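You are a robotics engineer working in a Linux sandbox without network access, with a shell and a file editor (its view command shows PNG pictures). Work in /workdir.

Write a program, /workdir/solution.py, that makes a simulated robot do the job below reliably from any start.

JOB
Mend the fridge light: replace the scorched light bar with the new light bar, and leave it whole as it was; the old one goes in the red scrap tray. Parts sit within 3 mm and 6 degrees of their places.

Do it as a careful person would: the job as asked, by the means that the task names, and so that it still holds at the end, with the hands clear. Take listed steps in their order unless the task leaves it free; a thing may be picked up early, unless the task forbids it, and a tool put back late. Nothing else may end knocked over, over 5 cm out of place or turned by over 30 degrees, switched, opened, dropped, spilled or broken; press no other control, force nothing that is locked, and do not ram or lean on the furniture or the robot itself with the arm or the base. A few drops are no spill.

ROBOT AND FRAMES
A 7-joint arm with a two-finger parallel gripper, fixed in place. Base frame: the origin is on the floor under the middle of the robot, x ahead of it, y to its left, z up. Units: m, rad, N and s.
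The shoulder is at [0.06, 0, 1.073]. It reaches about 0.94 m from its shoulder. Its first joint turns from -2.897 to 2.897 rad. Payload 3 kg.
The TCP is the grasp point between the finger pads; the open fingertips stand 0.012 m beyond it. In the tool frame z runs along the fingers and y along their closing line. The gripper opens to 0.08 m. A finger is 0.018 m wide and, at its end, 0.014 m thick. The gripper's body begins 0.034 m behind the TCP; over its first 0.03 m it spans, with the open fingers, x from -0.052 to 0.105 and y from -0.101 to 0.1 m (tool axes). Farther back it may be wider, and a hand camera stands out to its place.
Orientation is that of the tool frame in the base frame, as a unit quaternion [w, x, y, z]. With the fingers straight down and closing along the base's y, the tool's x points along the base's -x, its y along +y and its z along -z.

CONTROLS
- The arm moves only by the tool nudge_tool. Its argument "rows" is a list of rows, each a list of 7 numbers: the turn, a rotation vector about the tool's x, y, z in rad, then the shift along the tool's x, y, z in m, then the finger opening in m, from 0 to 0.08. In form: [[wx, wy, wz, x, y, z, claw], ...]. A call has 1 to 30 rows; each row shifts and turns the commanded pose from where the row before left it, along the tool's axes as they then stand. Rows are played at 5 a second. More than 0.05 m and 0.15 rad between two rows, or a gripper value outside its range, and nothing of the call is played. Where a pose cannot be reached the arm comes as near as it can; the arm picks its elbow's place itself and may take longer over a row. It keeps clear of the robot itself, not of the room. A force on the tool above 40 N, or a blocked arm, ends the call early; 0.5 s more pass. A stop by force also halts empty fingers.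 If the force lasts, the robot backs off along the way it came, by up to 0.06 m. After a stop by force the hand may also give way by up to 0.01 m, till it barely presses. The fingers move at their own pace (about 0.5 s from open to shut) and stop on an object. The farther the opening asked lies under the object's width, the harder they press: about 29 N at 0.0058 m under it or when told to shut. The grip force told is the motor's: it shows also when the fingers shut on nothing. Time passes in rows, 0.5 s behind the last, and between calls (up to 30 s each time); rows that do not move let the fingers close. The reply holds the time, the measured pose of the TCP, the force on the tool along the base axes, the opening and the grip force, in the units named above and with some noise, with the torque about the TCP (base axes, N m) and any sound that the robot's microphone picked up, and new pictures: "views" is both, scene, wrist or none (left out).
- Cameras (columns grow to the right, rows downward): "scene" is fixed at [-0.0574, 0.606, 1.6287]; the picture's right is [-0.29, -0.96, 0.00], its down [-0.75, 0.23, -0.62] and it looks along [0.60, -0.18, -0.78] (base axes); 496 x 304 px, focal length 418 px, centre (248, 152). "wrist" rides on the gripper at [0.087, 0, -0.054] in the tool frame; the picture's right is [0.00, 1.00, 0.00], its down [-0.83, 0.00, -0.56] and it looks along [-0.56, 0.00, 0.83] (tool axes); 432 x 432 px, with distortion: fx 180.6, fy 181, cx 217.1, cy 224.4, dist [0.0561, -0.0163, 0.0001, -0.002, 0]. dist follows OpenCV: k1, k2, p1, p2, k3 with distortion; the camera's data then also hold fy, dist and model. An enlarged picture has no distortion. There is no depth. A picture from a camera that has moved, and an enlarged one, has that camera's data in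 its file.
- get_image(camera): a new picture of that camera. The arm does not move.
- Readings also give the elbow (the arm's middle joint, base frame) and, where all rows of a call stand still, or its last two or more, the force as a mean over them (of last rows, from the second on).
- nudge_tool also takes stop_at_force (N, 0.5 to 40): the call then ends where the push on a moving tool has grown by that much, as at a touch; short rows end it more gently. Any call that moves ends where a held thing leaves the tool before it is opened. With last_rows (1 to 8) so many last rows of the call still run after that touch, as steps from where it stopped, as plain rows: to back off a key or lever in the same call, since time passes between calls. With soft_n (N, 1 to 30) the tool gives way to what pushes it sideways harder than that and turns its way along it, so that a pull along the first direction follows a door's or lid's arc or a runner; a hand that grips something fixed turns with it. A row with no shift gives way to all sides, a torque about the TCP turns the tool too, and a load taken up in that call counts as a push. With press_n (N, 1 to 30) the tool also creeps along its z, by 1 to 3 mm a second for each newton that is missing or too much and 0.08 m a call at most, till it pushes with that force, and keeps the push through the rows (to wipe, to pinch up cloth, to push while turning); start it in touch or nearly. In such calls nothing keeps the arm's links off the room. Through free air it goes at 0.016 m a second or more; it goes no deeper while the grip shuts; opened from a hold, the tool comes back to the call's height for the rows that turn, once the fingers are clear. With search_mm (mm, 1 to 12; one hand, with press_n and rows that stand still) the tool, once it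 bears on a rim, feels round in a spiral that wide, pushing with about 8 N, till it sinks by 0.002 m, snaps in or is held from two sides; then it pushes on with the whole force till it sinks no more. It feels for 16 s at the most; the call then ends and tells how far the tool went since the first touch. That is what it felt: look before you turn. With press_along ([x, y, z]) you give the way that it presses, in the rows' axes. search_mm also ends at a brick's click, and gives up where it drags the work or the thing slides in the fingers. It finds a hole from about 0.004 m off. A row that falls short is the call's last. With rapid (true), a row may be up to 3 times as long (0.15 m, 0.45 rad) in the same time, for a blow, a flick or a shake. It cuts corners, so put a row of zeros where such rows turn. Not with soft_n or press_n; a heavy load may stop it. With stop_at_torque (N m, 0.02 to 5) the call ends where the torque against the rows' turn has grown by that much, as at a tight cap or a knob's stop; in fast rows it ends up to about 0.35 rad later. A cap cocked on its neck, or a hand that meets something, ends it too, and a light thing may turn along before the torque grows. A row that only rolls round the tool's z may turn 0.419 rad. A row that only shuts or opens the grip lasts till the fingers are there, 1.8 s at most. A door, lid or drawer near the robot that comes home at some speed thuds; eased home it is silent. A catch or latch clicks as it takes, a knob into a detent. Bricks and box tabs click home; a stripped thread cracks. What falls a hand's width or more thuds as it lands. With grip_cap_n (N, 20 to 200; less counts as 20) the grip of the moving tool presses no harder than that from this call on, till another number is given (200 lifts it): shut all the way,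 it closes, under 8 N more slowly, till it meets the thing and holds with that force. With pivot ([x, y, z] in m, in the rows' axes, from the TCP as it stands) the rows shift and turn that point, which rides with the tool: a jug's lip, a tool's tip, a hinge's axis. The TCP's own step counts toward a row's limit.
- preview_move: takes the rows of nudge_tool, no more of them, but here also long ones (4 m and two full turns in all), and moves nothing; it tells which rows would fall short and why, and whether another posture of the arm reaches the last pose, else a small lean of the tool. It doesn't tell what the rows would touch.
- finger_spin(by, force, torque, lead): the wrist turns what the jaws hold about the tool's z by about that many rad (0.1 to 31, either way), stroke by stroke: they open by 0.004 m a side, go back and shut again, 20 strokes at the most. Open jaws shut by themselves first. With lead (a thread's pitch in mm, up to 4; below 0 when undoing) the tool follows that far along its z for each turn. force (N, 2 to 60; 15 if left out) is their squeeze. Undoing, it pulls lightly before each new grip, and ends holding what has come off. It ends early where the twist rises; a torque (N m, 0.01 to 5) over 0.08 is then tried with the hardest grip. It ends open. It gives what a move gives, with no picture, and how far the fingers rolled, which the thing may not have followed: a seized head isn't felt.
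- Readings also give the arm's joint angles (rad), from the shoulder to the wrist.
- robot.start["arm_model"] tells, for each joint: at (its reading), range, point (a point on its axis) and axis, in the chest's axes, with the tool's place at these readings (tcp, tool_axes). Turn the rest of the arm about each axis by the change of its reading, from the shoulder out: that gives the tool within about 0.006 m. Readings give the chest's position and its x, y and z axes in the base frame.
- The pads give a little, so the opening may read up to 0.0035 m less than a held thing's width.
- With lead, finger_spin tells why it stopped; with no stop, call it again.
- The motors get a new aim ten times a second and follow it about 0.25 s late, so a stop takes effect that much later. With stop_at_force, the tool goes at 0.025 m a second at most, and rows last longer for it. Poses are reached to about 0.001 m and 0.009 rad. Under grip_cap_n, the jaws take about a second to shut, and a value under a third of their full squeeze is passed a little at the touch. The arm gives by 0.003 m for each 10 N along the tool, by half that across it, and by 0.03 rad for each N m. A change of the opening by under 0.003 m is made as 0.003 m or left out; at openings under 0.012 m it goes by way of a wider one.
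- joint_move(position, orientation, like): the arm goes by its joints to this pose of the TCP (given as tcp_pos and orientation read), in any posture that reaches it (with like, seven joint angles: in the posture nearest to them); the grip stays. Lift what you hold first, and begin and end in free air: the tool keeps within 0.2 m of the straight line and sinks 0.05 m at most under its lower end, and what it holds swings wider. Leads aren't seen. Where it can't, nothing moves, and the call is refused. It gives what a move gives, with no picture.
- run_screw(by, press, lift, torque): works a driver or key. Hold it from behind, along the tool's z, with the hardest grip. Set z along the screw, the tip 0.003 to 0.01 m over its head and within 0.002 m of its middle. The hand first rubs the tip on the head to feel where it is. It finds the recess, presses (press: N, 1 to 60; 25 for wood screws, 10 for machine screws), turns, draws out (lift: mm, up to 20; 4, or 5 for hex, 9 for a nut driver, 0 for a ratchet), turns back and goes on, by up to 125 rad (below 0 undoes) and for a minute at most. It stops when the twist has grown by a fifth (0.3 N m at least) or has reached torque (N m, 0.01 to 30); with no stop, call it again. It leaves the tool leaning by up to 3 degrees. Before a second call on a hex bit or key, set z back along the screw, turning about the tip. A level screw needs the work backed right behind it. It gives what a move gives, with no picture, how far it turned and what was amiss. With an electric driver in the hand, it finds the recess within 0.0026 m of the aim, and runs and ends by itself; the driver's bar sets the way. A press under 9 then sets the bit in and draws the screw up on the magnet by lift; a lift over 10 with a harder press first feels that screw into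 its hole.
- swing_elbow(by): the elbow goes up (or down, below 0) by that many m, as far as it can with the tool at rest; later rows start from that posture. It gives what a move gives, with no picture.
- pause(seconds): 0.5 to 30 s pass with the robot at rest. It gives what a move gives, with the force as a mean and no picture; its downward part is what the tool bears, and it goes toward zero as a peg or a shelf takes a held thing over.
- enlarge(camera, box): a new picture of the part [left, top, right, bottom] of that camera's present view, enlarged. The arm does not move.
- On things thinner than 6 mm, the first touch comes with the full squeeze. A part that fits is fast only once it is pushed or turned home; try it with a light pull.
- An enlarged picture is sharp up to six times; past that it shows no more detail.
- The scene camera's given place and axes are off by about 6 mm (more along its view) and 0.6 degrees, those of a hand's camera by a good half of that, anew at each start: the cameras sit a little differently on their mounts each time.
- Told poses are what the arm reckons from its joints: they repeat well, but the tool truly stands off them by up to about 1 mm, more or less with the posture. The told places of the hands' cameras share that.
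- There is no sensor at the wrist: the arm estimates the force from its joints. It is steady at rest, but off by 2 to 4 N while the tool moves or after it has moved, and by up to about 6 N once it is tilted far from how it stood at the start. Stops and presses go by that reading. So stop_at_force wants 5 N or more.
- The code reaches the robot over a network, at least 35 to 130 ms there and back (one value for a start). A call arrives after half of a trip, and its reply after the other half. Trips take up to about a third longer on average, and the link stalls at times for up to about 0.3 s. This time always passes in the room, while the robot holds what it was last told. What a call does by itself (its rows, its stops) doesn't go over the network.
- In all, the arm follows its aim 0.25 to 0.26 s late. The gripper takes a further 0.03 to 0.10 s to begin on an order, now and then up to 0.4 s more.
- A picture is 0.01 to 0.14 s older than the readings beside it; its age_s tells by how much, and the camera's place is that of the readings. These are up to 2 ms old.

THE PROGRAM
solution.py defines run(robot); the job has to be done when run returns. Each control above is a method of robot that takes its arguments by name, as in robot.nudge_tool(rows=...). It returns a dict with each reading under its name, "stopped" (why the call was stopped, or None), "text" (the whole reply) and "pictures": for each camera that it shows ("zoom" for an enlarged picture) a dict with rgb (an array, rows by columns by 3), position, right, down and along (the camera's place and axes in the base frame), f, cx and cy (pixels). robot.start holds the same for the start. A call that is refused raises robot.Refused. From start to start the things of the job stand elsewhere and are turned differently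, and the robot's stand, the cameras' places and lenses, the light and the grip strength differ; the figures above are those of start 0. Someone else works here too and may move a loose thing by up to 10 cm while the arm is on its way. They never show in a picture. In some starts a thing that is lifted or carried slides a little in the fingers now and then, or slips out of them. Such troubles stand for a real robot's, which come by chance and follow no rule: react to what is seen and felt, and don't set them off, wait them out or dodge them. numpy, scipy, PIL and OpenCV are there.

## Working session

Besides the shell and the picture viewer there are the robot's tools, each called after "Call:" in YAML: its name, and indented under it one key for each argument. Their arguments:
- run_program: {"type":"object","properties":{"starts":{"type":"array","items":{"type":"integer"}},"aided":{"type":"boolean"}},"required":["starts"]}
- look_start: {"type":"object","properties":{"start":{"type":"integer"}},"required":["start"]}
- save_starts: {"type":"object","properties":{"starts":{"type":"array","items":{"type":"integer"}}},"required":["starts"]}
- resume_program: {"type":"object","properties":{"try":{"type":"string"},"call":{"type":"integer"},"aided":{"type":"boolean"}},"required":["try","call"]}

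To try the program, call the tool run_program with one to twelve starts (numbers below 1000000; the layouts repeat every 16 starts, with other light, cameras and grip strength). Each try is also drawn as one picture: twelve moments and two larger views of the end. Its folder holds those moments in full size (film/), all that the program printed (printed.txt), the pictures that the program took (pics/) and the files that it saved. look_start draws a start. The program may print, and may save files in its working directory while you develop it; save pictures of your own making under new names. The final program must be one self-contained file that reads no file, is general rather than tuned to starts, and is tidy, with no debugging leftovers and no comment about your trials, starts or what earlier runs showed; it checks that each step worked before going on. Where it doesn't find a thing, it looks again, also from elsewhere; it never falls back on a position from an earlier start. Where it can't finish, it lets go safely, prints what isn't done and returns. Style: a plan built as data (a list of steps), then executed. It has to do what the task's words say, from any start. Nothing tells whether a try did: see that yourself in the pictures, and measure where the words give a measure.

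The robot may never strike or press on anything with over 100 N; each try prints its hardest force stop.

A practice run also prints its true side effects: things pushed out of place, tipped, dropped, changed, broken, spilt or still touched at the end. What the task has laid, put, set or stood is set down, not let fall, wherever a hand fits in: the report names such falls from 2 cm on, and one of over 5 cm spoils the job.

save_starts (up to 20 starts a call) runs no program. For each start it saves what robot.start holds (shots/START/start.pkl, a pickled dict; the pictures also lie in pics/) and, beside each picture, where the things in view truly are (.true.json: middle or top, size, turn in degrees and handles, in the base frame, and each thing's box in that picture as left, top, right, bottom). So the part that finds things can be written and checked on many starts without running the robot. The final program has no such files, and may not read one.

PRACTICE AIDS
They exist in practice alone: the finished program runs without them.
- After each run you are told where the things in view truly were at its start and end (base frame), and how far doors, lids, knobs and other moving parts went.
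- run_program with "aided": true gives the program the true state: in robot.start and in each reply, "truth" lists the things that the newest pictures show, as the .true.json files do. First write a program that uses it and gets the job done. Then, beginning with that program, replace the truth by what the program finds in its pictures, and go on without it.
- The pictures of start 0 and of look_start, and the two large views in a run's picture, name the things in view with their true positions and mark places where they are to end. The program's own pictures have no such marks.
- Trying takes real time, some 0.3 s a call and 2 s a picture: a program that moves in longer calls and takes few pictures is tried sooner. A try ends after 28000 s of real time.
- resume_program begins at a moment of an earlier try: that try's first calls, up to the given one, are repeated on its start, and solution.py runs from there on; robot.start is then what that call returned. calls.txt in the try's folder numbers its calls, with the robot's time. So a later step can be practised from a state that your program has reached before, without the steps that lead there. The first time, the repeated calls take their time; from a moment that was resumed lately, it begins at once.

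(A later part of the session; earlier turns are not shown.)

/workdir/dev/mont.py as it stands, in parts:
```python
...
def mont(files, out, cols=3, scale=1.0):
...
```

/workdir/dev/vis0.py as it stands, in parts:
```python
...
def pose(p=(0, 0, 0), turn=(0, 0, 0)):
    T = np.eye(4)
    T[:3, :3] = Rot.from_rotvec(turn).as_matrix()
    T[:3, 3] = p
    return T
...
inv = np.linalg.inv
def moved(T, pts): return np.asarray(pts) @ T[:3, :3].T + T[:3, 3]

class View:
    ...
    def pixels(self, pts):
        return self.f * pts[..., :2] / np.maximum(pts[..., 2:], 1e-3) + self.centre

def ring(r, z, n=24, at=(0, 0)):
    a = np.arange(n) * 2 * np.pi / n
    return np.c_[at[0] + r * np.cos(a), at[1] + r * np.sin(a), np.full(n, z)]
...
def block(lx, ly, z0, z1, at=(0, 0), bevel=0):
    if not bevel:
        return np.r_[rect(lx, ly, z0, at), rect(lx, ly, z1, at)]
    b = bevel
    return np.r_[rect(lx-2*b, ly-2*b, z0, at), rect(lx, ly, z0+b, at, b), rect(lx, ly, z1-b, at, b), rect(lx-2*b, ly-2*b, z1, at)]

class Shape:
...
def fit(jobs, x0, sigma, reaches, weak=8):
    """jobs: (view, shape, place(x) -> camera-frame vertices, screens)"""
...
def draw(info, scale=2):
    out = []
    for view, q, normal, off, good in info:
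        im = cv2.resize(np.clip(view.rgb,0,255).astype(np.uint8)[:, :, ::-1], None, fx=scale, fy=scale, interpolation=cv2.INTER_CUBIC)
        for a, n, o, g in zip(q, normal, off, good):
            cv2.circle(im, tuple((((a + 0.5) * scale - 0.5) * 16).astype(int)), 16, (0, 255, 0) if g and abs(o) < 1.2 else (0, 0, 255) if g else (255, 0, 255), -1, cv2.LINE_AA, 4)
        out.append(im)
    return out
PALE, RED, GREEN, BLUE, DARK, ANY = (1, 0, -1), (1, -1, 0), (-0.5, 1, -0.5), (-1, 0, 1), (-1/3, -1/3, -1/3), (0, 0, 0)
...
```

View /workdir/pics/m1.png

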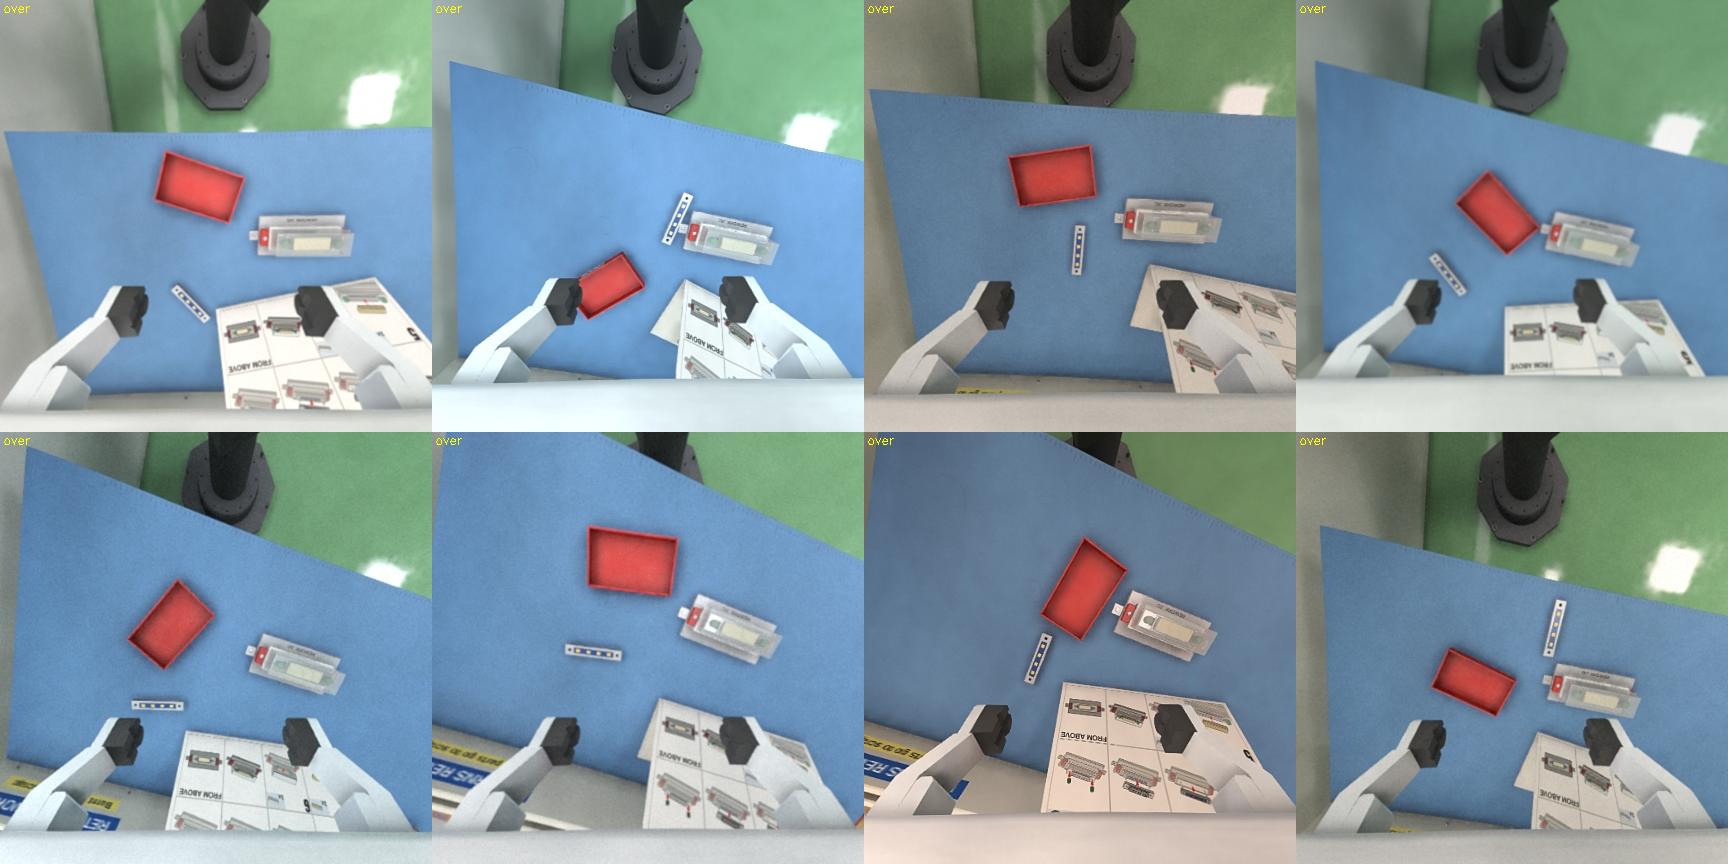

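```bash
cd /workdir; cat > dev/cal4.py <<'EOF'
import sys; sys.path.insert(0,'/workdir/dev')
from vis0 import *; from mont import mont
np.set_printoptions(precision=2,suppress=True,linewidth=200)
D='/workdir/runs/005_start5/'
L=lambda n: View(pickle.load(open(D+n+'.pkl','rb'))['pic'])
C,J=pickle.load(open('/workdir/dev/cal5.pk','rb'))
def cov(l,w,h): return Shape([(block(0.2,0.1,0,0.012,bevel=0.002),PALE),(block(0.244,0.024,0,0.004),PALE),(block(l,w,0.034,h),PALE)])
g0=np.array([0.154,0.05,0.076]); jobs=[]; n=13
for k in range(n):
    v=L('cal%02d'%k); jobs.append((v,cov(*g0),lambda x,v=v,k=k: moved(inv(v.told@C)@J@pose(x[3+3*k:6+3*k]),cov(*(g0+x[:3])).verts),()))
x,sup,rms,sd,info=fit(jobs,np.zeros(3+3*n),[0.001]*(3+3*n),[0.002,0.001,0.0007]); print((g0+x[:3])*1000,sd[:3]*1000,sup,rms)
def clip(r,h,r2,h2,r0): return Shape([(np.r_[ring(r0,0),ring(r,0.001),ring(r,h2),ring(r2,h)],GREEN)],[(ring(r2,h),ANY)])
g0=np.array([0.008,0.015,0.0065,0.013,0.008])
for nm,zg,T0 in (('clip1',0.0125,pose([0.095,0.605,0.7395],[0,0,-np.pi/4])),('clip2',0.0135,pose([0.060,0.569,0.7395],[0,0,-np.pi/4]))):
    jobs=[]
    for k,c in enumerate('abc'):
        v=L(nm+'_laid_'+c); jobs.append((v,clip(*g0),lambda x,v=v,k=k: moved(inv(v.told@C)@T0@pose([*x[5+2*k:7+2*k],0]),clip(*(g0+x[:5])).verts),()))
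    x,sup,rms,sd,info=fit(jobs,np.zeros(11),[0.001]*11,[0.002,0.001,0.0007,0.0004,0.0003],weak=5); print((g0+x[:5])*1000,sd[:5]*1000,sup,rms)
ims=draw(info,1)
# leaflet corners from scene pictures with truth
import json
for i in (15,):
    s=pickle.load(open(f'/workdir/shots/{i}/start.pkl','rb')); v=View(s['pictures']['scene'])
    T=pose([0.772,0.537,0.74],[0,0,np.radians(-86)])
    im=cv2.resize(s['pictures']['scene']['rgb'][:,:,::-1],None,fx=2,fy=2)
    for a in (-0.21,0.21):
        for b,z in ((-0.0965,0),(0.0965,0),(0.0965,0.265),(0,0.265),(0.05,0.265)):
            q=v.pixels(moved(inv(v.told)@T,[[a,b,z]]))[0]; cv2.circle(im,tuple((q*2+0.5).astype(int)),4,(255,0,255),1)
mont([im,np.hstack(ims[:2])],'/workdir/pics/m1.png',2,1)
EOF
python3 dev/cal4.py
```

```text
[154.68  50.19  75.38] [0.17 0.14 0.13] 0.9318071115440818 0.31352690757464785
[ 8.01 14.6   6.57 12.53  8.02] [0.03 0.11 0.02 0.12 0.05] 0.9459459459459459 0.2508064232369848
[ 8.02 14.57  6.57 12.52  8.03] [0.02 0.11 0.02 0.13 0.05] 0.926923076923077 0.206013963419268
(608, 1984, 3)
```

View /workdir/pics/m1.png

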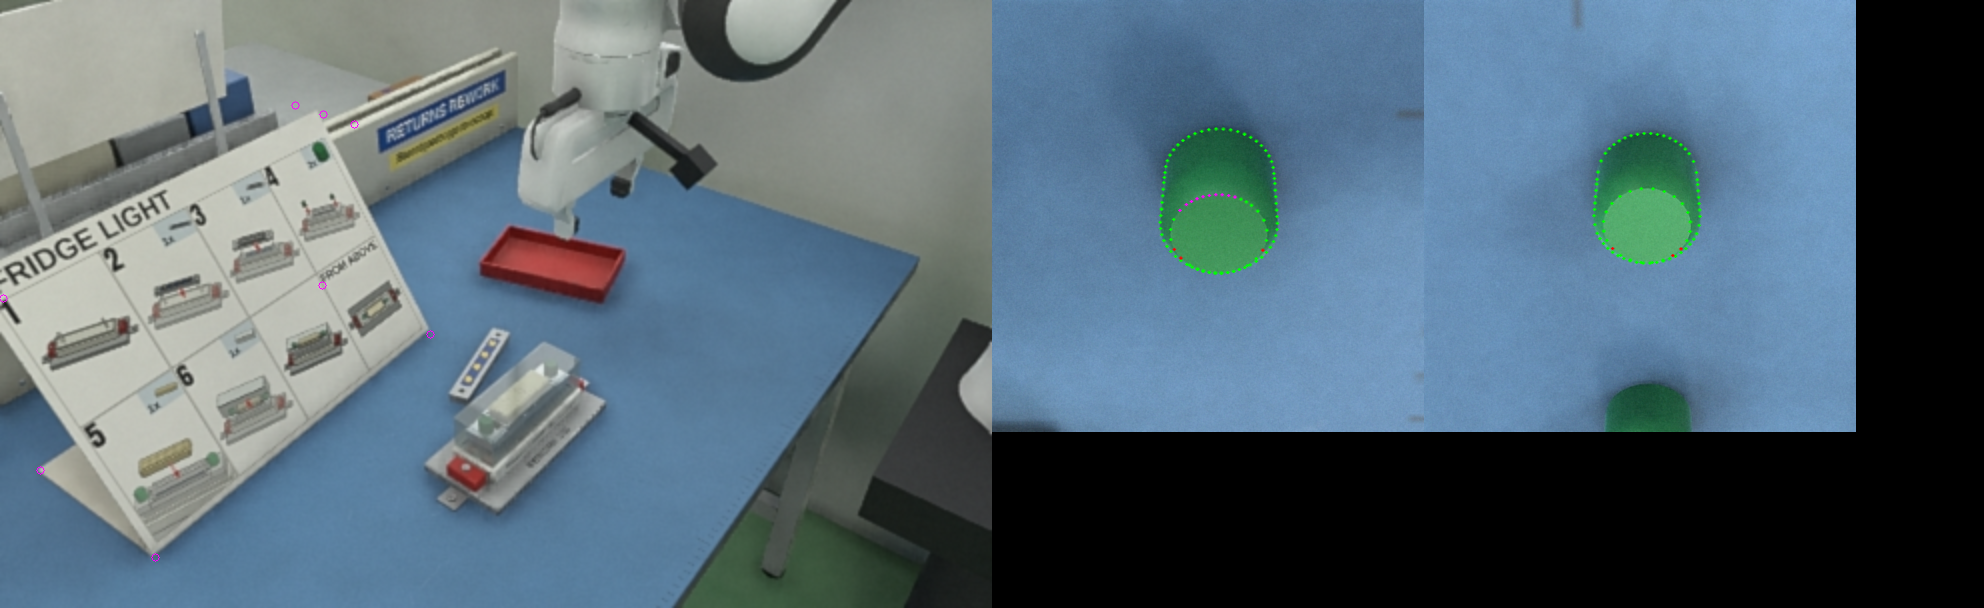

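```bash
cd /workdir; ls; ls dev runs; cat dev/vis0.py
```

```text
dev
pics
runs
shots
solution.py
start0
dev:
base.py
cal1.py
cal2.py
cal3.py
cal4.py
cal5.pk
maps.py
mont.py
pk.py
vis0.py

runs:
002_start1
003_start3
004_start3
005_start5
006_start0
006_start1
006_start2
006_start4
006_start6
006_start7
006_start8
006_start9
import numpy as np, cv2, pickle
from scipy.spatial import ConvexHull
from scipy.spatial.transform import Rotation as Rot

def pose(p=(0, 0, 0), turn=(0, 0, 0)):
    T = np.eye(4)
    T[:3, :3] = Rot.from_rotvec(turn).as_matrix()
    T[:3, 3] = p
    return T
def frame(p, R):
    T = np.eye(4); T[:3, :3] = R; T[:3, 3] = p
    return T
inv = np.linalg.inv
def moved(T, pts): return np.asarray(pts) @ T[:3, :3].T + T[:3, 3]

class View:
    def __init__(self, pic):
        rgb = pic['rgb']
        self.f, self.centre = pic['f'], np.array([pic['cx'], pic['cy']]) - 0.5
        self.rgb = rgb.astype(np.float32)
        self.size = np.array(rgb.shape[1::-1])
        self.told = frame(pic['position'], Rot.from_matrix(np.array([pic['right'], pic['down'], pic['along']]).T).as_matrix())
        self.soft = cv2.GaussianBlur(self.rgb, (0, 0), 0.8)
    def pixels(self, pts):
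        return self.f * pts[..., :2] / np.maximum(pts[..., 2:], 1e-3) + self.centre

def ring(r, z, n=24, at=(0, 0)):
    a = np.arange(n) * 2 * np.pi / n
    return np.c_[at[0] + r * np.cos(a), at[1] + r * np.sin(a), np.full(n, z)]
def rect(lx, ly, z, at=(0, 0), cut=0):
    if cut:
        c = [(lx/2, ly/2-cut), (lx/2-cut, ly/2)]
        xy = [c[0], c[1], (-c[1][0], c[1][1]), (-c[0][0], c[0][1])]
        xy += [(-x, -y) for x, y in xy]
    else:
        xy = [(lx/2, ly/2), (-lx/2, ly/2), (-lx/2, -ly/2), (lx/2, -ly/2)]
    return np.array([(at[0]+x, at[1]+y, z) for x, y in xy])
def block(lx, ly, z0, z1, at=(0, 0), bevel=0):
    if not bevel:
        return np.r_[rect(lx, ly, z0, at), rect(lx, ly, z1, at)]
    b = bevel
    return np.r_[rect(lx-2*b, ly-2*b, z0, at), rect(lx, ly, z0+b, at, b), rect(lx, ly, z1-b, at, b), rect(lx-2*b, ly-2*b, z1, at)]

class Shape:
    def __init__(self, solids, marks=()):
        pieces = list(solids) + list(marks)
        self.verts = np.vstack([p[0] for p in pieces])
        ends = np.cumsum([len(p[0]) for p in pieces])
        spans = [(np.arange(e - len(p[0]), e), p[1]) for p, e in zip(pieces, ends)]
        self.solids, self.marks = spans[:len(solids)], spans[len(solids):]

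def crossing(planes, pts, grow):
    along, gap = pts @ planes[:, :3].T, -planes[:, 3] + grow
    t = gap / np.where(np.abs(along) < 1e-12, 1e-12, along)
    near = np.where(along < 0, t, 0).max(1)
    far = np.where(along >= 0, t, np.inf).min(1)
    return near, near < far

def samples(view, shape, V, screens=()):
    px = view.pixels(V)
    hulls = [ConvexHull(V[ix]).equations for ix, _ in shape.solids]
    loops = [(ix[ConvexHull(px[ix]).vertices], tint, k) for k, (ix, tint) in enumerate(shape.solids) if tint is not None]
    for ix, tint in shape.marks:
        x, y = px[ix].T
        if x @ np.roll(y, -1) - y @ np.roll(x, -1) < 0:
            loops.append((ix[::-1], tint, -1))
    out = []
    for ix, tint, k in loops:
        i, j = ix, np.roll(ix, -1)
        length = np.linalg.norm(px[j] - px[i], axis=1)
        n = np.clip(length // 6, length > 1.5, 80).astype(int)
        if not n.sum(): continue
        t = np.concatenate([(np.arange(m) + 0.5) / m for m in n if m])
        i, j = np.repeat(i, n), np.repeat(j, n)
        t = t * V[i, 2] / (t * V[i, 2] + (1 - t) * V[j, 2])
        P = V[i] + t[:, None] * (V[j] - V[i])
        d = px[j] - px[i]
        normal = np.c_[d[:, 1], -d[:, 0]] / np.linalg.norm(d, axis=1)[:, None]
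        q = view.pixels(P)
        keep = ((q > 3) & (q < view.size - 4)).all(1)
        for m, planes in enumerate(hulls):
            if m == k: continue
            if k >= 0 and shape.solids[m][1] == tint:
                keep &= ~crossing(planes, P, 0.0007)[1]
            else:
                near, hit = crossing(planes, P, -0.0003)
                keep &= ~(hit & (near < 1))
        for planes in screens:
            near, hit = crossing(planes, P, 0.001)
            keep &= ~(hit & (near < 1))
        out.append(np.c_[i, j, t, normal, np.tile(tint, (len(t), 1))][keep])
    S = np.vstack(out)
    return S[:, 0].astype(int), S[:, 1].astype(int), S[:, 2:3], S[:, 3:5], S[:, 5:]

def edges(view, q, normal, tint, reach):
    s = np.arange(-np.ceil(reach) - 2, np.ceil(reach) + 2.1, 0.5)
    side = normal[:, ::-1] * [-1, 1]
    prof = 0
    for k in (-2, 0, 2):
        at = (q + k * side)[:, None] + s[:, None] * normal[:, None]
        at = at.astype(np.float32)
        prof = prof + cv2.remap(view.soft, at[..., 0], at[..., 1], cv2.INTER_LINEAR, borderMode=cv2.BORDER_REPLICATE) / 3
    step = prof[:, :-4] - prof[:, 4:]
    s = s[2:-2]
    gain = np.where(tint.any(1)[:, None], np.einsum('nsc,nc->ns', step, tint), np.linalg.norm(step, axis=2) / 2)
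    peak = (gain[:, 1:-1] >= gain[:, :-2]) & (gain[:, 1:-1] > gain[:, 2:])
    score = np.where(peak, gain[:, 1:-1], 0) * np.exp(-0.7 * (s[1:-1] / reach) ** 2)
    k = score.argmax(1) + 1
    rows = np.arange(len(k))
    a, b, c = gain[rows, k - 1], gain[rows, k], gain[rows, k + 1]
    off = s[k] + 0.25 * (a - c) / np.minimum(a - 2 * b + c, -1e-6)
    return off, np.where(score.max(1) > 0, b, 0)

def fit(jobs, x0, sigma, reaches, weak=8):
    """jobs: (view, shape, place(x) -> camera-frame vertices, screens)"""
    x0, sigma = np.array(x0, float), np.array(sigma, float)
    x = x0.copy()
    for reach in reaches:
        J, r, good, unit, info = [], [], [], [], []
        for view, shape, place, screens in jobs:
            V = place(x)
            i, j, t, normal, tint = samples(view, shape, V, screens)
            if not len(i): continue
            at = lambda W: view.pixels(W[i] + t * (W[j] - W[i]))
            q = at(V)
            px = max(2.0, reach * view.f / np.median(V[i, 2]))
            off, strength = edges(view, q, normal, tint, px)
            J.append(np.array([((at(place(x + e * 1e-6)) - q) * normal).sum(1) / 1e-6 for e in np.eye(len(x))]).T)
            r.append(off); good.append(strength > weak); unit.append(np.full(len(off), px))
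            info.append((view, q, normal, off, strength > weak))
        J, r, good, unit = np.vstack(J), np.concatenate(r), np.concatenate(good), np.concatenate(unit)
        dx = np.zeros(len(x))
        for soft in (0.6, 0.4, 0.25, 0.25):
            w = good / (1 + ((r - J @ dx) / (soft * unit)) ** 2) ** 2 / np.maximum(1, unit / 3) ** 2
            H = J.T @ (J * w[:, None]) + np.diag(sigma ** -2.0)
            dx = np.linalg.solve(H, J.T @ (w * r) + (x0 - x) / sigma ** 2)
        x += dx
    res = r - J @ dx
    inl = good & (np.abs(res) < 1.2)
    return x, inl.mean(), np.sqrt(np.mean(res[inl] ** 2)), np.sqrt(np.diag(inv(H))), info

def draw(info, scale=2):
    out = []
    for view, q, normal, off, good in info:
        im = cv2.resize(np.clip(view.rgb,0,255).astype(np.uint8)[:, :, ::-1], None, fx=scale, fy=scale, interpolation=cv2.INTER_CUBIC)
        for a, n, o, g in zip(q, normal, off, good):
            cv2.circle(im, tuple((((a + 0.5) * scale - 0.5) * 16).astype(int)), 16, (0, 255, 0) if g and abs(o) < 1.2 else (0, 0, 255) if g else (255, 0, 255), -1, cv2.LINE_AA, 4)
        out.append(im)
    return out
PALE, RED, GREEN, BLUE, DARK, ANY = (1, 0, -1), (1, -1, 0), (-0.5, 1, -0.5), (-1, 0, 1), (-1/3, -1/3, -1/3), (0, 0, 0)
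M0 = frame([0.0867, 0, -0.0533], Rot.from_matrix(np.array([[0,1,0],[-0.827,0,-0.5622],[-0.5622,0,0.827]]).T).as_matrix())
```

```bash
cd /workdir; cat dev/base.py; cat dev/mont.py; cat dev/pk.py; cat dev/maps.py; cat dev/cal4.py
```

```text
import numpy as np, cv2, pickle
from scipy.spatial.transform import Rotation as Rot

def quat_R(q):
    return Rot.from_quat([q[1], q[2], q[3], q[0]]).as_matrix()
def R_quat(R):
    q = Rot.from_matrix(R).as_quat()
    return [float(q[3]), float(q[0]), float(q[1]), float(q[2])]
def down(yaw):
    c, s = np.cos(yaw), np.sin(yaw)
    return np.array([[c, s, 0], [s, -c, 0], [0, 0, -1.]])
def rows_between(p0, R0, p1, R1, claw, step=0.04, turn=0.13):
    rv = Rot.from_matrix(R0.T @ R1).as_rotvec()
    n = max(1, int(np.ceil(np.linalg.norm(p1-p0)/step)), int(np.ceil(np.linalg.norm(rv)/turn)))
    rows = []; R = R0
    for i in range(n):
        rows.append([*map(float, rv/n), *map(float, R.T @ (p1-p0)/n), float(claw)])
        R = R @ Rot.from_rotvec(rv/n).as_matrix()
    return rows
class Arm:
    def __init__(s, robot):
        s.r = robot; s.last = robot.start; s.claw = 0.08; s.n = 0
        s.cp, s.cR = s.p, s.R
    @property
    def p(s): return np.array(s.last['tcp_pos'], float)
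    @property
    def R(s): return quat_R(s.last['orientation'])
    def go(s, p, R=None, claw=None, step=0.04, tag='go', **kw):
        if claw is not None: s.claw = claw
        R = s.cR if R is None else R
        p = np.array(p, float)
        rows = rows_between(s.cp, s.cR, p, R, s.claw, step)
        while len(rows) > 30:
            s.last = s.r.nudge_tool(rows=rows[:30]); rows = rows[30:]
        s.last = s.r.nudge_tool(rows=rows, **kw)
        s.cp, s.cR = p, R
        s.say(tag, p, R)
        if s.last['stopped'] or 'out of reach' in s.last['text']: s.cp, s.cR = s.p, s.R
        if 'out of reach' in s.last['text'] or 'its limit' in (s.last['stopped'] or ''): raise SystemError('abort')
        return s.last
    def grip(s, claw, n=3, **kw):
        s.claw = claw
        s.last = s.r.nudge_tool(rows=[[0,0,0,0,0,0,claw]]*n, **kw)
        s.say('grip', s.cp, s.cR)
    def say(s, tag, p, R):
        l = s.last
        known = ('t:','tcp_pos','orientation','force','wrist_torque','width','grip_force','joint','elbow','chest','pictures','truth','stopped in','stops so far','mean force')
        print(tag, 't', l['t'], 'z', l['tcp_pos'][2], 'err', np.round((s.p-p)*1000, 1), np.round(Rot.from_matrix(s.R@R.T).as_rotvec()*1000), 'F', l['force'], 'w', l['width'], 'g', l['grip_force'], 'q7', l['joint angles'][6], (l['stopped'] or '')[:50], [x for x in l['text'].split('\n') if not x.startswith(known)] or '')
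    def shot(s, name, box=None):
        r = s.r.get_image(camera='wrist') if box is None else s.r.enlarge(camera='wrist', box=box)
        pic = list(r['pictures'].values())[0]
        pickle.dump(dict(pic=pic, p=s.p, R=s.R, w=s.last['width'], truth=r.get('truth')), open(name + '.pkl', 'wb'))
        return r
    def zoom(s, name, pts, margin=6):
        q = (np.array(pts) - s.p) @ s.R - [0.087, 0, -0.054]
        x, y, z = q[:,1], q @ [-0.8274, 0, -0.5616], q @ [-0.5616, 0, 0.8274]
        x, y = x/z, y/z; r2 = x*x+y*y; k = 1+0.0561*r2-0.0163*r2*r2
        px, py = 217.1+180.6*x*k, 224.4+181*y*k
        h = max(np.ptp(px), np.ptp(py))/2+margin; h = min(max(h, 36), 215)
        cx, cy = np.clip([(px.min()+px.max())/2, (py.min()+py.max())/2], h, 432-h)
        return s.shot(name, [int(cx-h), int(cy-h), int(cx-h)+int(2*h), int(cy-h)+int(2*h)])
import sys, cv2, numpy as np
def mont(files, out, cols=3, scale=1.0):
    ims=[cv2.imread(f) if isinstance(f,str) else f for f in files]
    ims=[cv2.resize(i,None,fx=scale,fy=scale,interpolation=cv2.INTER_CUBIC if scale>1 else cv2.INTER_AREA) for i in ims]
    h=max(i.shape[0] for i in ims); w=max(i.shape[1] for i in ims)
    rows=(len(ims)+cols-1)//cols
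    m=np.zeros((rows*h,cols*w,3),np.uint8)
    for k,i in enumerate(ims):
        m[k//cols*h:k//cols*h+i.shape[0],k%cols*w:k%cols*w+i.shape[1]]=i
        if isinstance(files[k],str): cv2.putText(m,files[k].split('/')[-1][:-4],(k%cols*w+3,k//cols*h+12),0,0.4,(0,255,255),1)
    cv2.imwrite(out,m); print(m.shape)
if __name__=='__main__':
    mont(sys.argv[4:],sys.argv[1],int(sys.argv[2]),float(sys.argv[3]))
import sys, pickle, cv2
sys.path.insert(0,'/workdir/dev')
from mont import mont
ims=[]
for f in sys.argv[4:]:
    d=pickle.load(open(f,'rb')); im=d['pic']['rgb'][:,:,::-1].copy()
    cv2.putText(im,f.split('/')[-1][:-4],(3,12),0,0.4,(0,255,255),1); ims.append(im)
mont(ims,sys.argv[1],int(sys.argv[2]),float(sys.argv[3]))
import pickle, json, numpy as np, cv2
tiles=[]
for i in range(16):
    s=pickle.load(open(f'shots/{i}/start.pkl','rb')); pic=s['pictures']['scene']
    T={}
    for c in ['scene','wrist']:
        for t in json.load(open(f'shots/{i}/pics/000_{c}.true.json'))['things']: T[t['name']]=t
    c=np.array(T['light cover']['centre']); yaw=np.radians(T['light cover']['yaw'])
    u=np.array([np.cos(yaw),np.sin(yaw),0]); v=np.array([-u[1],u[0],0])
    res=0.0025
    U,V=np.meshgrid(np.arange(-0.45,0.75,res),np.arange(0.45,-0.45,-res))
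    X=c+U[...,None]*u+V[...,None]*v; X[...,2]=0.74
    d=X-pic['position']; z=d@pic['along']
    mx=(pic['cx']+pic['f']*(d@pic['right'])/z).astype('f4'); my=(pic['cy']+pic['f']*(d@pic['down'])/z).astype('f4')
    im=cv2.remap(pic['rgb'],mx,my,cv2.INTER_LINEAR)[:,:,::-1].copy()
    r=np.hypot(X[...,0]-0.06,X[...,1])
    im[np.abs(r-0.79)<0.002]=(0,255,255); im[np.abs(r-0.35)<0.002]=(0,255,255)
    for g in np.arange(-0.4,0.75,0.1): im[(np.abs(U-g)<0.0013)&(np.abs((V+0.005)%0.1)<0.011)]=255
    cv2.putText(im,str(i),(5,20),0,0.7,(0,255,255),2)
    tiles.append(im)
cv2.imwrite('pics/m1.png',np.vstack([np.hstack(tiles[4*r:4*r+4]) for r in range(4)]))
import sys; sys.path.insert(0,'/workdir/dev')
from vis0 import *; from mont import mont
np.set_printoptions(precision=2,suppress=True,linewidth=200)
D='/workdir/runs/005_start5/'
L=lambda n: View(pickle.load(open(D+n+'.pkl','rb'))['pic'])
C,J=pickle.load(open('/workdir/dev/cal5.pk','rb'))
def cov(l,w,h): return Shape([(block(0.2,0.1,0,0.012,bevel=0.002),PALE),(block(0.244,0.024,0,0.004),PALE),(block(l,w,0.034,h),PALE)])
g0=np.array([0.154,0.05,0.076]); jobs=[]; n=13
for k in range(n):
    v=L('cal%02d'%k); jobs.append((v,cov(*g0),lambda x,v=v,k=k: moved(inv(v.told@C)@J@pose(x[3+3*k:6+3*k]),cov(*(g0+x[:3])).verts),()))
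x,sup,rms,sd,info=fit(jobs,np.zeros(3+3*n),[0.001]*(3+3*n),[0.002,0.001,0.0007]); print((g0+x[:3])*1000,sd[:3]*1000,sup,rms)
def clip(r,h,r2,h2,r0): return Shape([(np.r_[ring(r0,0),ring(r,0.001),ring(r,h2),ring(r2,h)],GREEN)],[(ring(r2,h),ANY)])
g0=np.array([0.008,0.015,0.0065,0.013,0.008])
for nm,zg,T0 in (('clip1',0.0125,pose([0.095,0.605,0.7395],[0,0,-np.pi/4])),('clip2',0.0135,pose([0.060,0.569,0.7395],[0,0,-np.pi/4]))):
    jobs=[]
    for k,c in enumerate('abc'):
        v=L(nm+'_laid_'+c); jobs.append((v,clip(*g0),lambda x,v=v,k=k: moved(inv(v.told@C)@T0@pose([*x[5+2*k:7+2*k],0]),clip(*(g0+x[:5])).verts),()))
    x,sup,rms,sd,info=fit(jobs,np.zeros(11),[0.001]*11,[0.002,0.001,0.0007,0.0004,0.0003],weak=5); print((g0+x[:5])*1000,sd[:5]*1000,sup,rms)
ims=draw(info,1)
# leaflet corners from scene pictures with truth
import json
for i in (15,):
    s=pickle.load(open(f'/workdir/shots/{i}/start.pkl','rb')); v=View(s['pictures']['scene'])
    T=pose([0.772,0.537,0.74],[0,0,np.radians(-86)])
    im=cv2.resize(s['pictures']['scene']['rgb'][:,:,::-1],None,fx=2,fy=2)
    for a in (-0.21,0.21):
        for b,z in ((-0.0965,0),(0.0965,0),(0.0965,0.265),(0,0.265),(0.05,0.265)):
            q=v.pixels(moved(inv(v.told)@T,[[a,b,z]]))[0]; cv2.circle(im,tuple((q*2+0.5).astype(int)),4,(255,0,255),1)
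mont([im,np.hstack(ims[:2])],'/workdir/pics/m1.png',2,1)
```

View /workdir/start0/pics/000_scene.png

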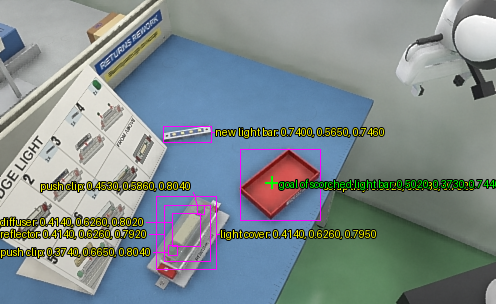

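View /workdir/start0/pics/000_wrist.png

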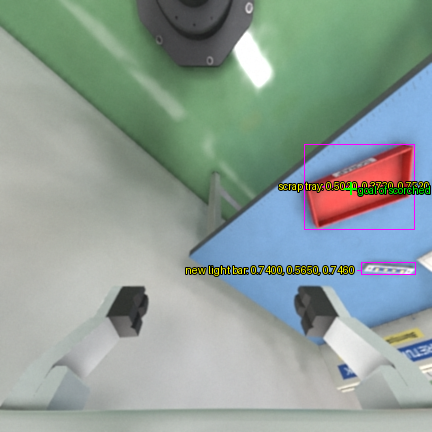

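```bash
cd /workdir; python3 dev/maps.py; python3 - <<'E'
import json,pickle,numpy as np
for i in range(16):
    T={}
    for c in ['scene','wrist']:
        for t in json.load(open(f'shots/{i}/pics/000_{c}.true.json'))['things']: T[t['name']]=t
    s=pickle.load(open(f'shots/{i}/start.pkl','rb'))
    def f(n):
        if n not in T: return 'none'
        t=T[n]; c=t['centre']; return '(%.3f %.3f) r%.3f az%4.0f yaw%4.0f'%(c[0],c[1],np.hypot(c[0]-0.06,c[1]),np.degrees(np.arctan2(c[1],c[0]-0.06)),t['yaw'])
    print(i,'J',f('light cover'),'| B',f('new light bar'),'| T',f('scrap tray'), s['tcp_pos'], s['chest position'][2])
print(list(T), T['light cover'])
print(s.keys()); print(s['arm_model']); print({k:v for k,v in s['pictures']['wrist'].items() if k!='rgb'})
E
ls runs/005_start5/*.pkl | xargs -n1 basename | tr '\n' ' '
```

```text
0 J (0.414 0.626) r0.719 az  61 yaw -45 | B (0.740 0.565) r0.884 az  40 yaw  85 | T (0.502 0.373) r0.578 az  40 yaw -63 [0.4273, 0.0837, 1.0655] 1.0731
1 J (0.272 0.697) r0.729 az  73 yaw -45 | B (0.353 0.588) r0.657 az  64 yaw  34 | T none [0.2352, 0.3235, 1.0311] 1.0729
2 J (0.343 0.626) r0.687 az  66 yaw -45 | B (0.551 0.542) r0.731 az  48 yaw  44 | T (0.473 0.373) r0.557 az  42 yaw -34 [0.3936, 0.3408, 1.1029] 1.073
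3 J (0.635 0.450) r0.730 az  38 yaw -90 | B (0.820 0.130) r0.771 az  10 yaw-174 | T (0.598 0.107) r0.549 az  11 yaw -70 [0.4295, 0.2257, 1.0856] 1.0731
4 J (0.272 0.697) r0.729 az  73 yaw -45 | B (0.630 0.587) r0.818 az  46 yaw -90 | T none [0.4263, 0.2315, 1.0943] 1.073
5 J (0.272 0.626) r0.661 az  71 yaw -45 | B (0.424 0.517) r0.632 az  55 yaw -80 | T (0.296 0.381) r0.448 az  58 yaw -48 [0.255, 0.3446, 1.0319] 1.073
6 J (0.201 0.697) r0.711 az  79 yaw -45 | B (0.557 0.639) r0.810 az  52 yaw 151 | T (0.423 0.481) r0.603 az  53 yaw  20 [0.1877, 0.4971, 1.0872] 1.073
7 J (0.131 0.626) r0.630 az  84 yaw -45 | B (0.442 0.546) r0.666 az  55 yaw -31 | T (0.276 0.409) r0.463 az  62 yaw -30 [0.3466, 0.4397, 1.0877] 1.0729
8 J (0.131 0.626) r0.630 az  84 yaw -45 | B (0.430 0.579) r0.687 az  57 yaw  43 | T (0.270 0.483) r0.527 az  67 yaw-147 [0.4172, 0.3043, 1.0502] 1.073
9 J (0.307 0.732) r0.773 az  71 yaw -45 | B (0.307 0.550) r0.603 az  66 yaw-134 | T none [0.4135, 0.2463, 1.0581] 1.0731
10 J (0.307 0.732) r0.773 az  71 yaw -45 | B (0.503 0.673) r0.806 az  57 yaw-156 | T (0.594 0.498) r0.730 az  43 yaw  40 [0.2858, 0.4153, 1.0537] 1.0728
11 J (0.485 0.500) r0.656 az  50 yaw -90 | B (0.717 0.165) r0.677 az  14 yaw-167 | T (0.364 0.325) r0.445 az  47 yaw -75 [0.528, 0.0519, 1.0109] 1.0728
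12 J (0.237 0.732) r0.753 az  76 yaw -45 | B (0.441 0.698) r0.795 az  61 yaw -21 | T none [0.2303, 0.3064, 1.004] 1.073
13 J (0.202 0.697) r0.711 az  78 yaw -45 | B (0.509 0.642) r0.783 az  55 yaw-168 | T (0.338 0.412) r0.497 az  56 yaw -11 [0.4449, 0.234, 1.0227] 1.0731
14 J (0.307 0.661) r0.706 az  70 yaw -45 | B (0.497 0.573) r0.721 az  53 yaw  -5 | T (0.424 0.384) r0.529 az  47 yaw -84 [0.442, 0.2328, 1.0806] 1.0731
15 J (0.485 0.400) r0.584 az  43 yaw -90 | B (0.592 0.336) r0.629 az  32 yaw 106 | T (0.649 0.106) r0.598 az  10 yaw  16 [0.4538, 0.3274, 1.014] 1.0731
['new light bar', 'reflector', 'diffuser', 'push clip', 'light cover', 'scorched light bar', 'red scrap tray', 'scrap tray', 'leaflet'] {'name': 'light cover', 'centre': [0.485, 0.4, 0.795], 'size': [0.154, 0.05, 0.042], 'yaw': -90.0, 'tilt': 0, 'foot_top_z': [0.774, 0.816], 'box': [211, 172, 317, 211]}
dict_keys(['stopped', 'text', 't', 'tcp_pos', 'orientation', 'force', 'wrist_torque', 'width', 'grip_force', 'joint angles', 'elbow', 'chest position', 'chest axes', 'pictures', 'arm_model'])
{'at': [0.6901, -0.0384, 0.00314, 2.2712, 0.00035, 0.90809, 0.69307], 'range': [[-2.86234, 2.86234], [-1.72788, 1.72788], [-2.86234, 2.86234], [0.10472, 3.03687], [-2.86234, 2.86234], [-0.57596, 3.12414], [-3.64774, 2.07694]], 'point': [[0.06, 0.0, 0.0], [0.06, 0.0, 0.0], [0.0506, -0.0077, 0.3158], [0.114, 0.045, 0.3189], [0.386, 0.2709, 0.148], [0.386, 0.2709, 0.148], [0.4538, 0.3272, 0.0411]], 'axis': [[0.0, 0.0, 1.0], [-0.6366, 0.7712, 0.0], [-0.0296, -0.0245, 0.9993], [-0.6391, 0.7691, -0.0001], [0.6068, 0.5041, -0.6146], [-0.6389, 0.7693, 0.0001], [0.0005, 0.0006, -1.0]], 'slides': [False, False, False, False, False, False, False], 'tcp': [0.4538, 0.3273, -0.0589], 'tool_axes': [[-1.0, 0.0, -0.0005], [0.0, 1.0, 0.0006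], [0.0005, 0.0006, -1.0]]}
{'position': array([0.3672, 0.3274, 1.0671]), 'right': array([1.3e-03, 1.0e+00, 2.0e-04]), 'down': array([ 0.8271, -0.0012,  0.5621]), 'along': array([ 5.621e-01, -5.000e-04, -8.271e-01]), 'f': 180.6, 'cx': 217.1, 'cy': 224.4, 'fy': 181.0, 'dist': array([ 0.0561, -0.0163,  0.0001, -0.002 ,  0.    ]), 'model': 'radial', 'age_s': 0.034}
bar_grip.pkl bar_held.pkl bar_laid_a.pkl bar_laid_b.pkl bar_laid_c.pkl cal00.pkl cal01.pkl cal02.pkl cal03.pkl cal04.pkl cal05.pkl cal06.pkl cal07.pkl cal08.pkl cal09.pkl cal10.pkl cal11.pkl cal12.pkl clip1_grip.pkl clip1_held.pkl clip1_laid_a.pkl clip1_laid_b.pkl clip1_laid_c.pkl clip2_grip.pkl clip2_held.pkl clip2_laid_a.pkl clip2_laid_b.pkl clip2_laid_c.pkl cover_grip.pkl cover_held.pkl cover_laid_a.pkl cover_laid_b.pkl cover_laid_c.pkl diffuser_grip.pkl diffuser_held.pkl diffuser_laid_a.pkl diffuser_laid_b.pkl diffuser_laid_c.pkl fing_20.pkl fing_all.pkl fing_both.pkl fing_full.pkl fing_l.pkl fing_r.pkl new_a.pkl new_b.pkl refl_grip.pkl refl_held.pkl refl_laid_a.pkl refl_laid_b.pkl refl_laid_c.pkl s1_a.pkl s1_b.pkl s1_c.pkl s2_a.pkl s2_b.pkl s2_c.pkl s3_a.pkl s3_b.pkl s3_c.pkl s4_a.pkl s4_b.pkl s4_c.pkl s5_a.pkl s5_b.pkl s5_c.pkl 
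```

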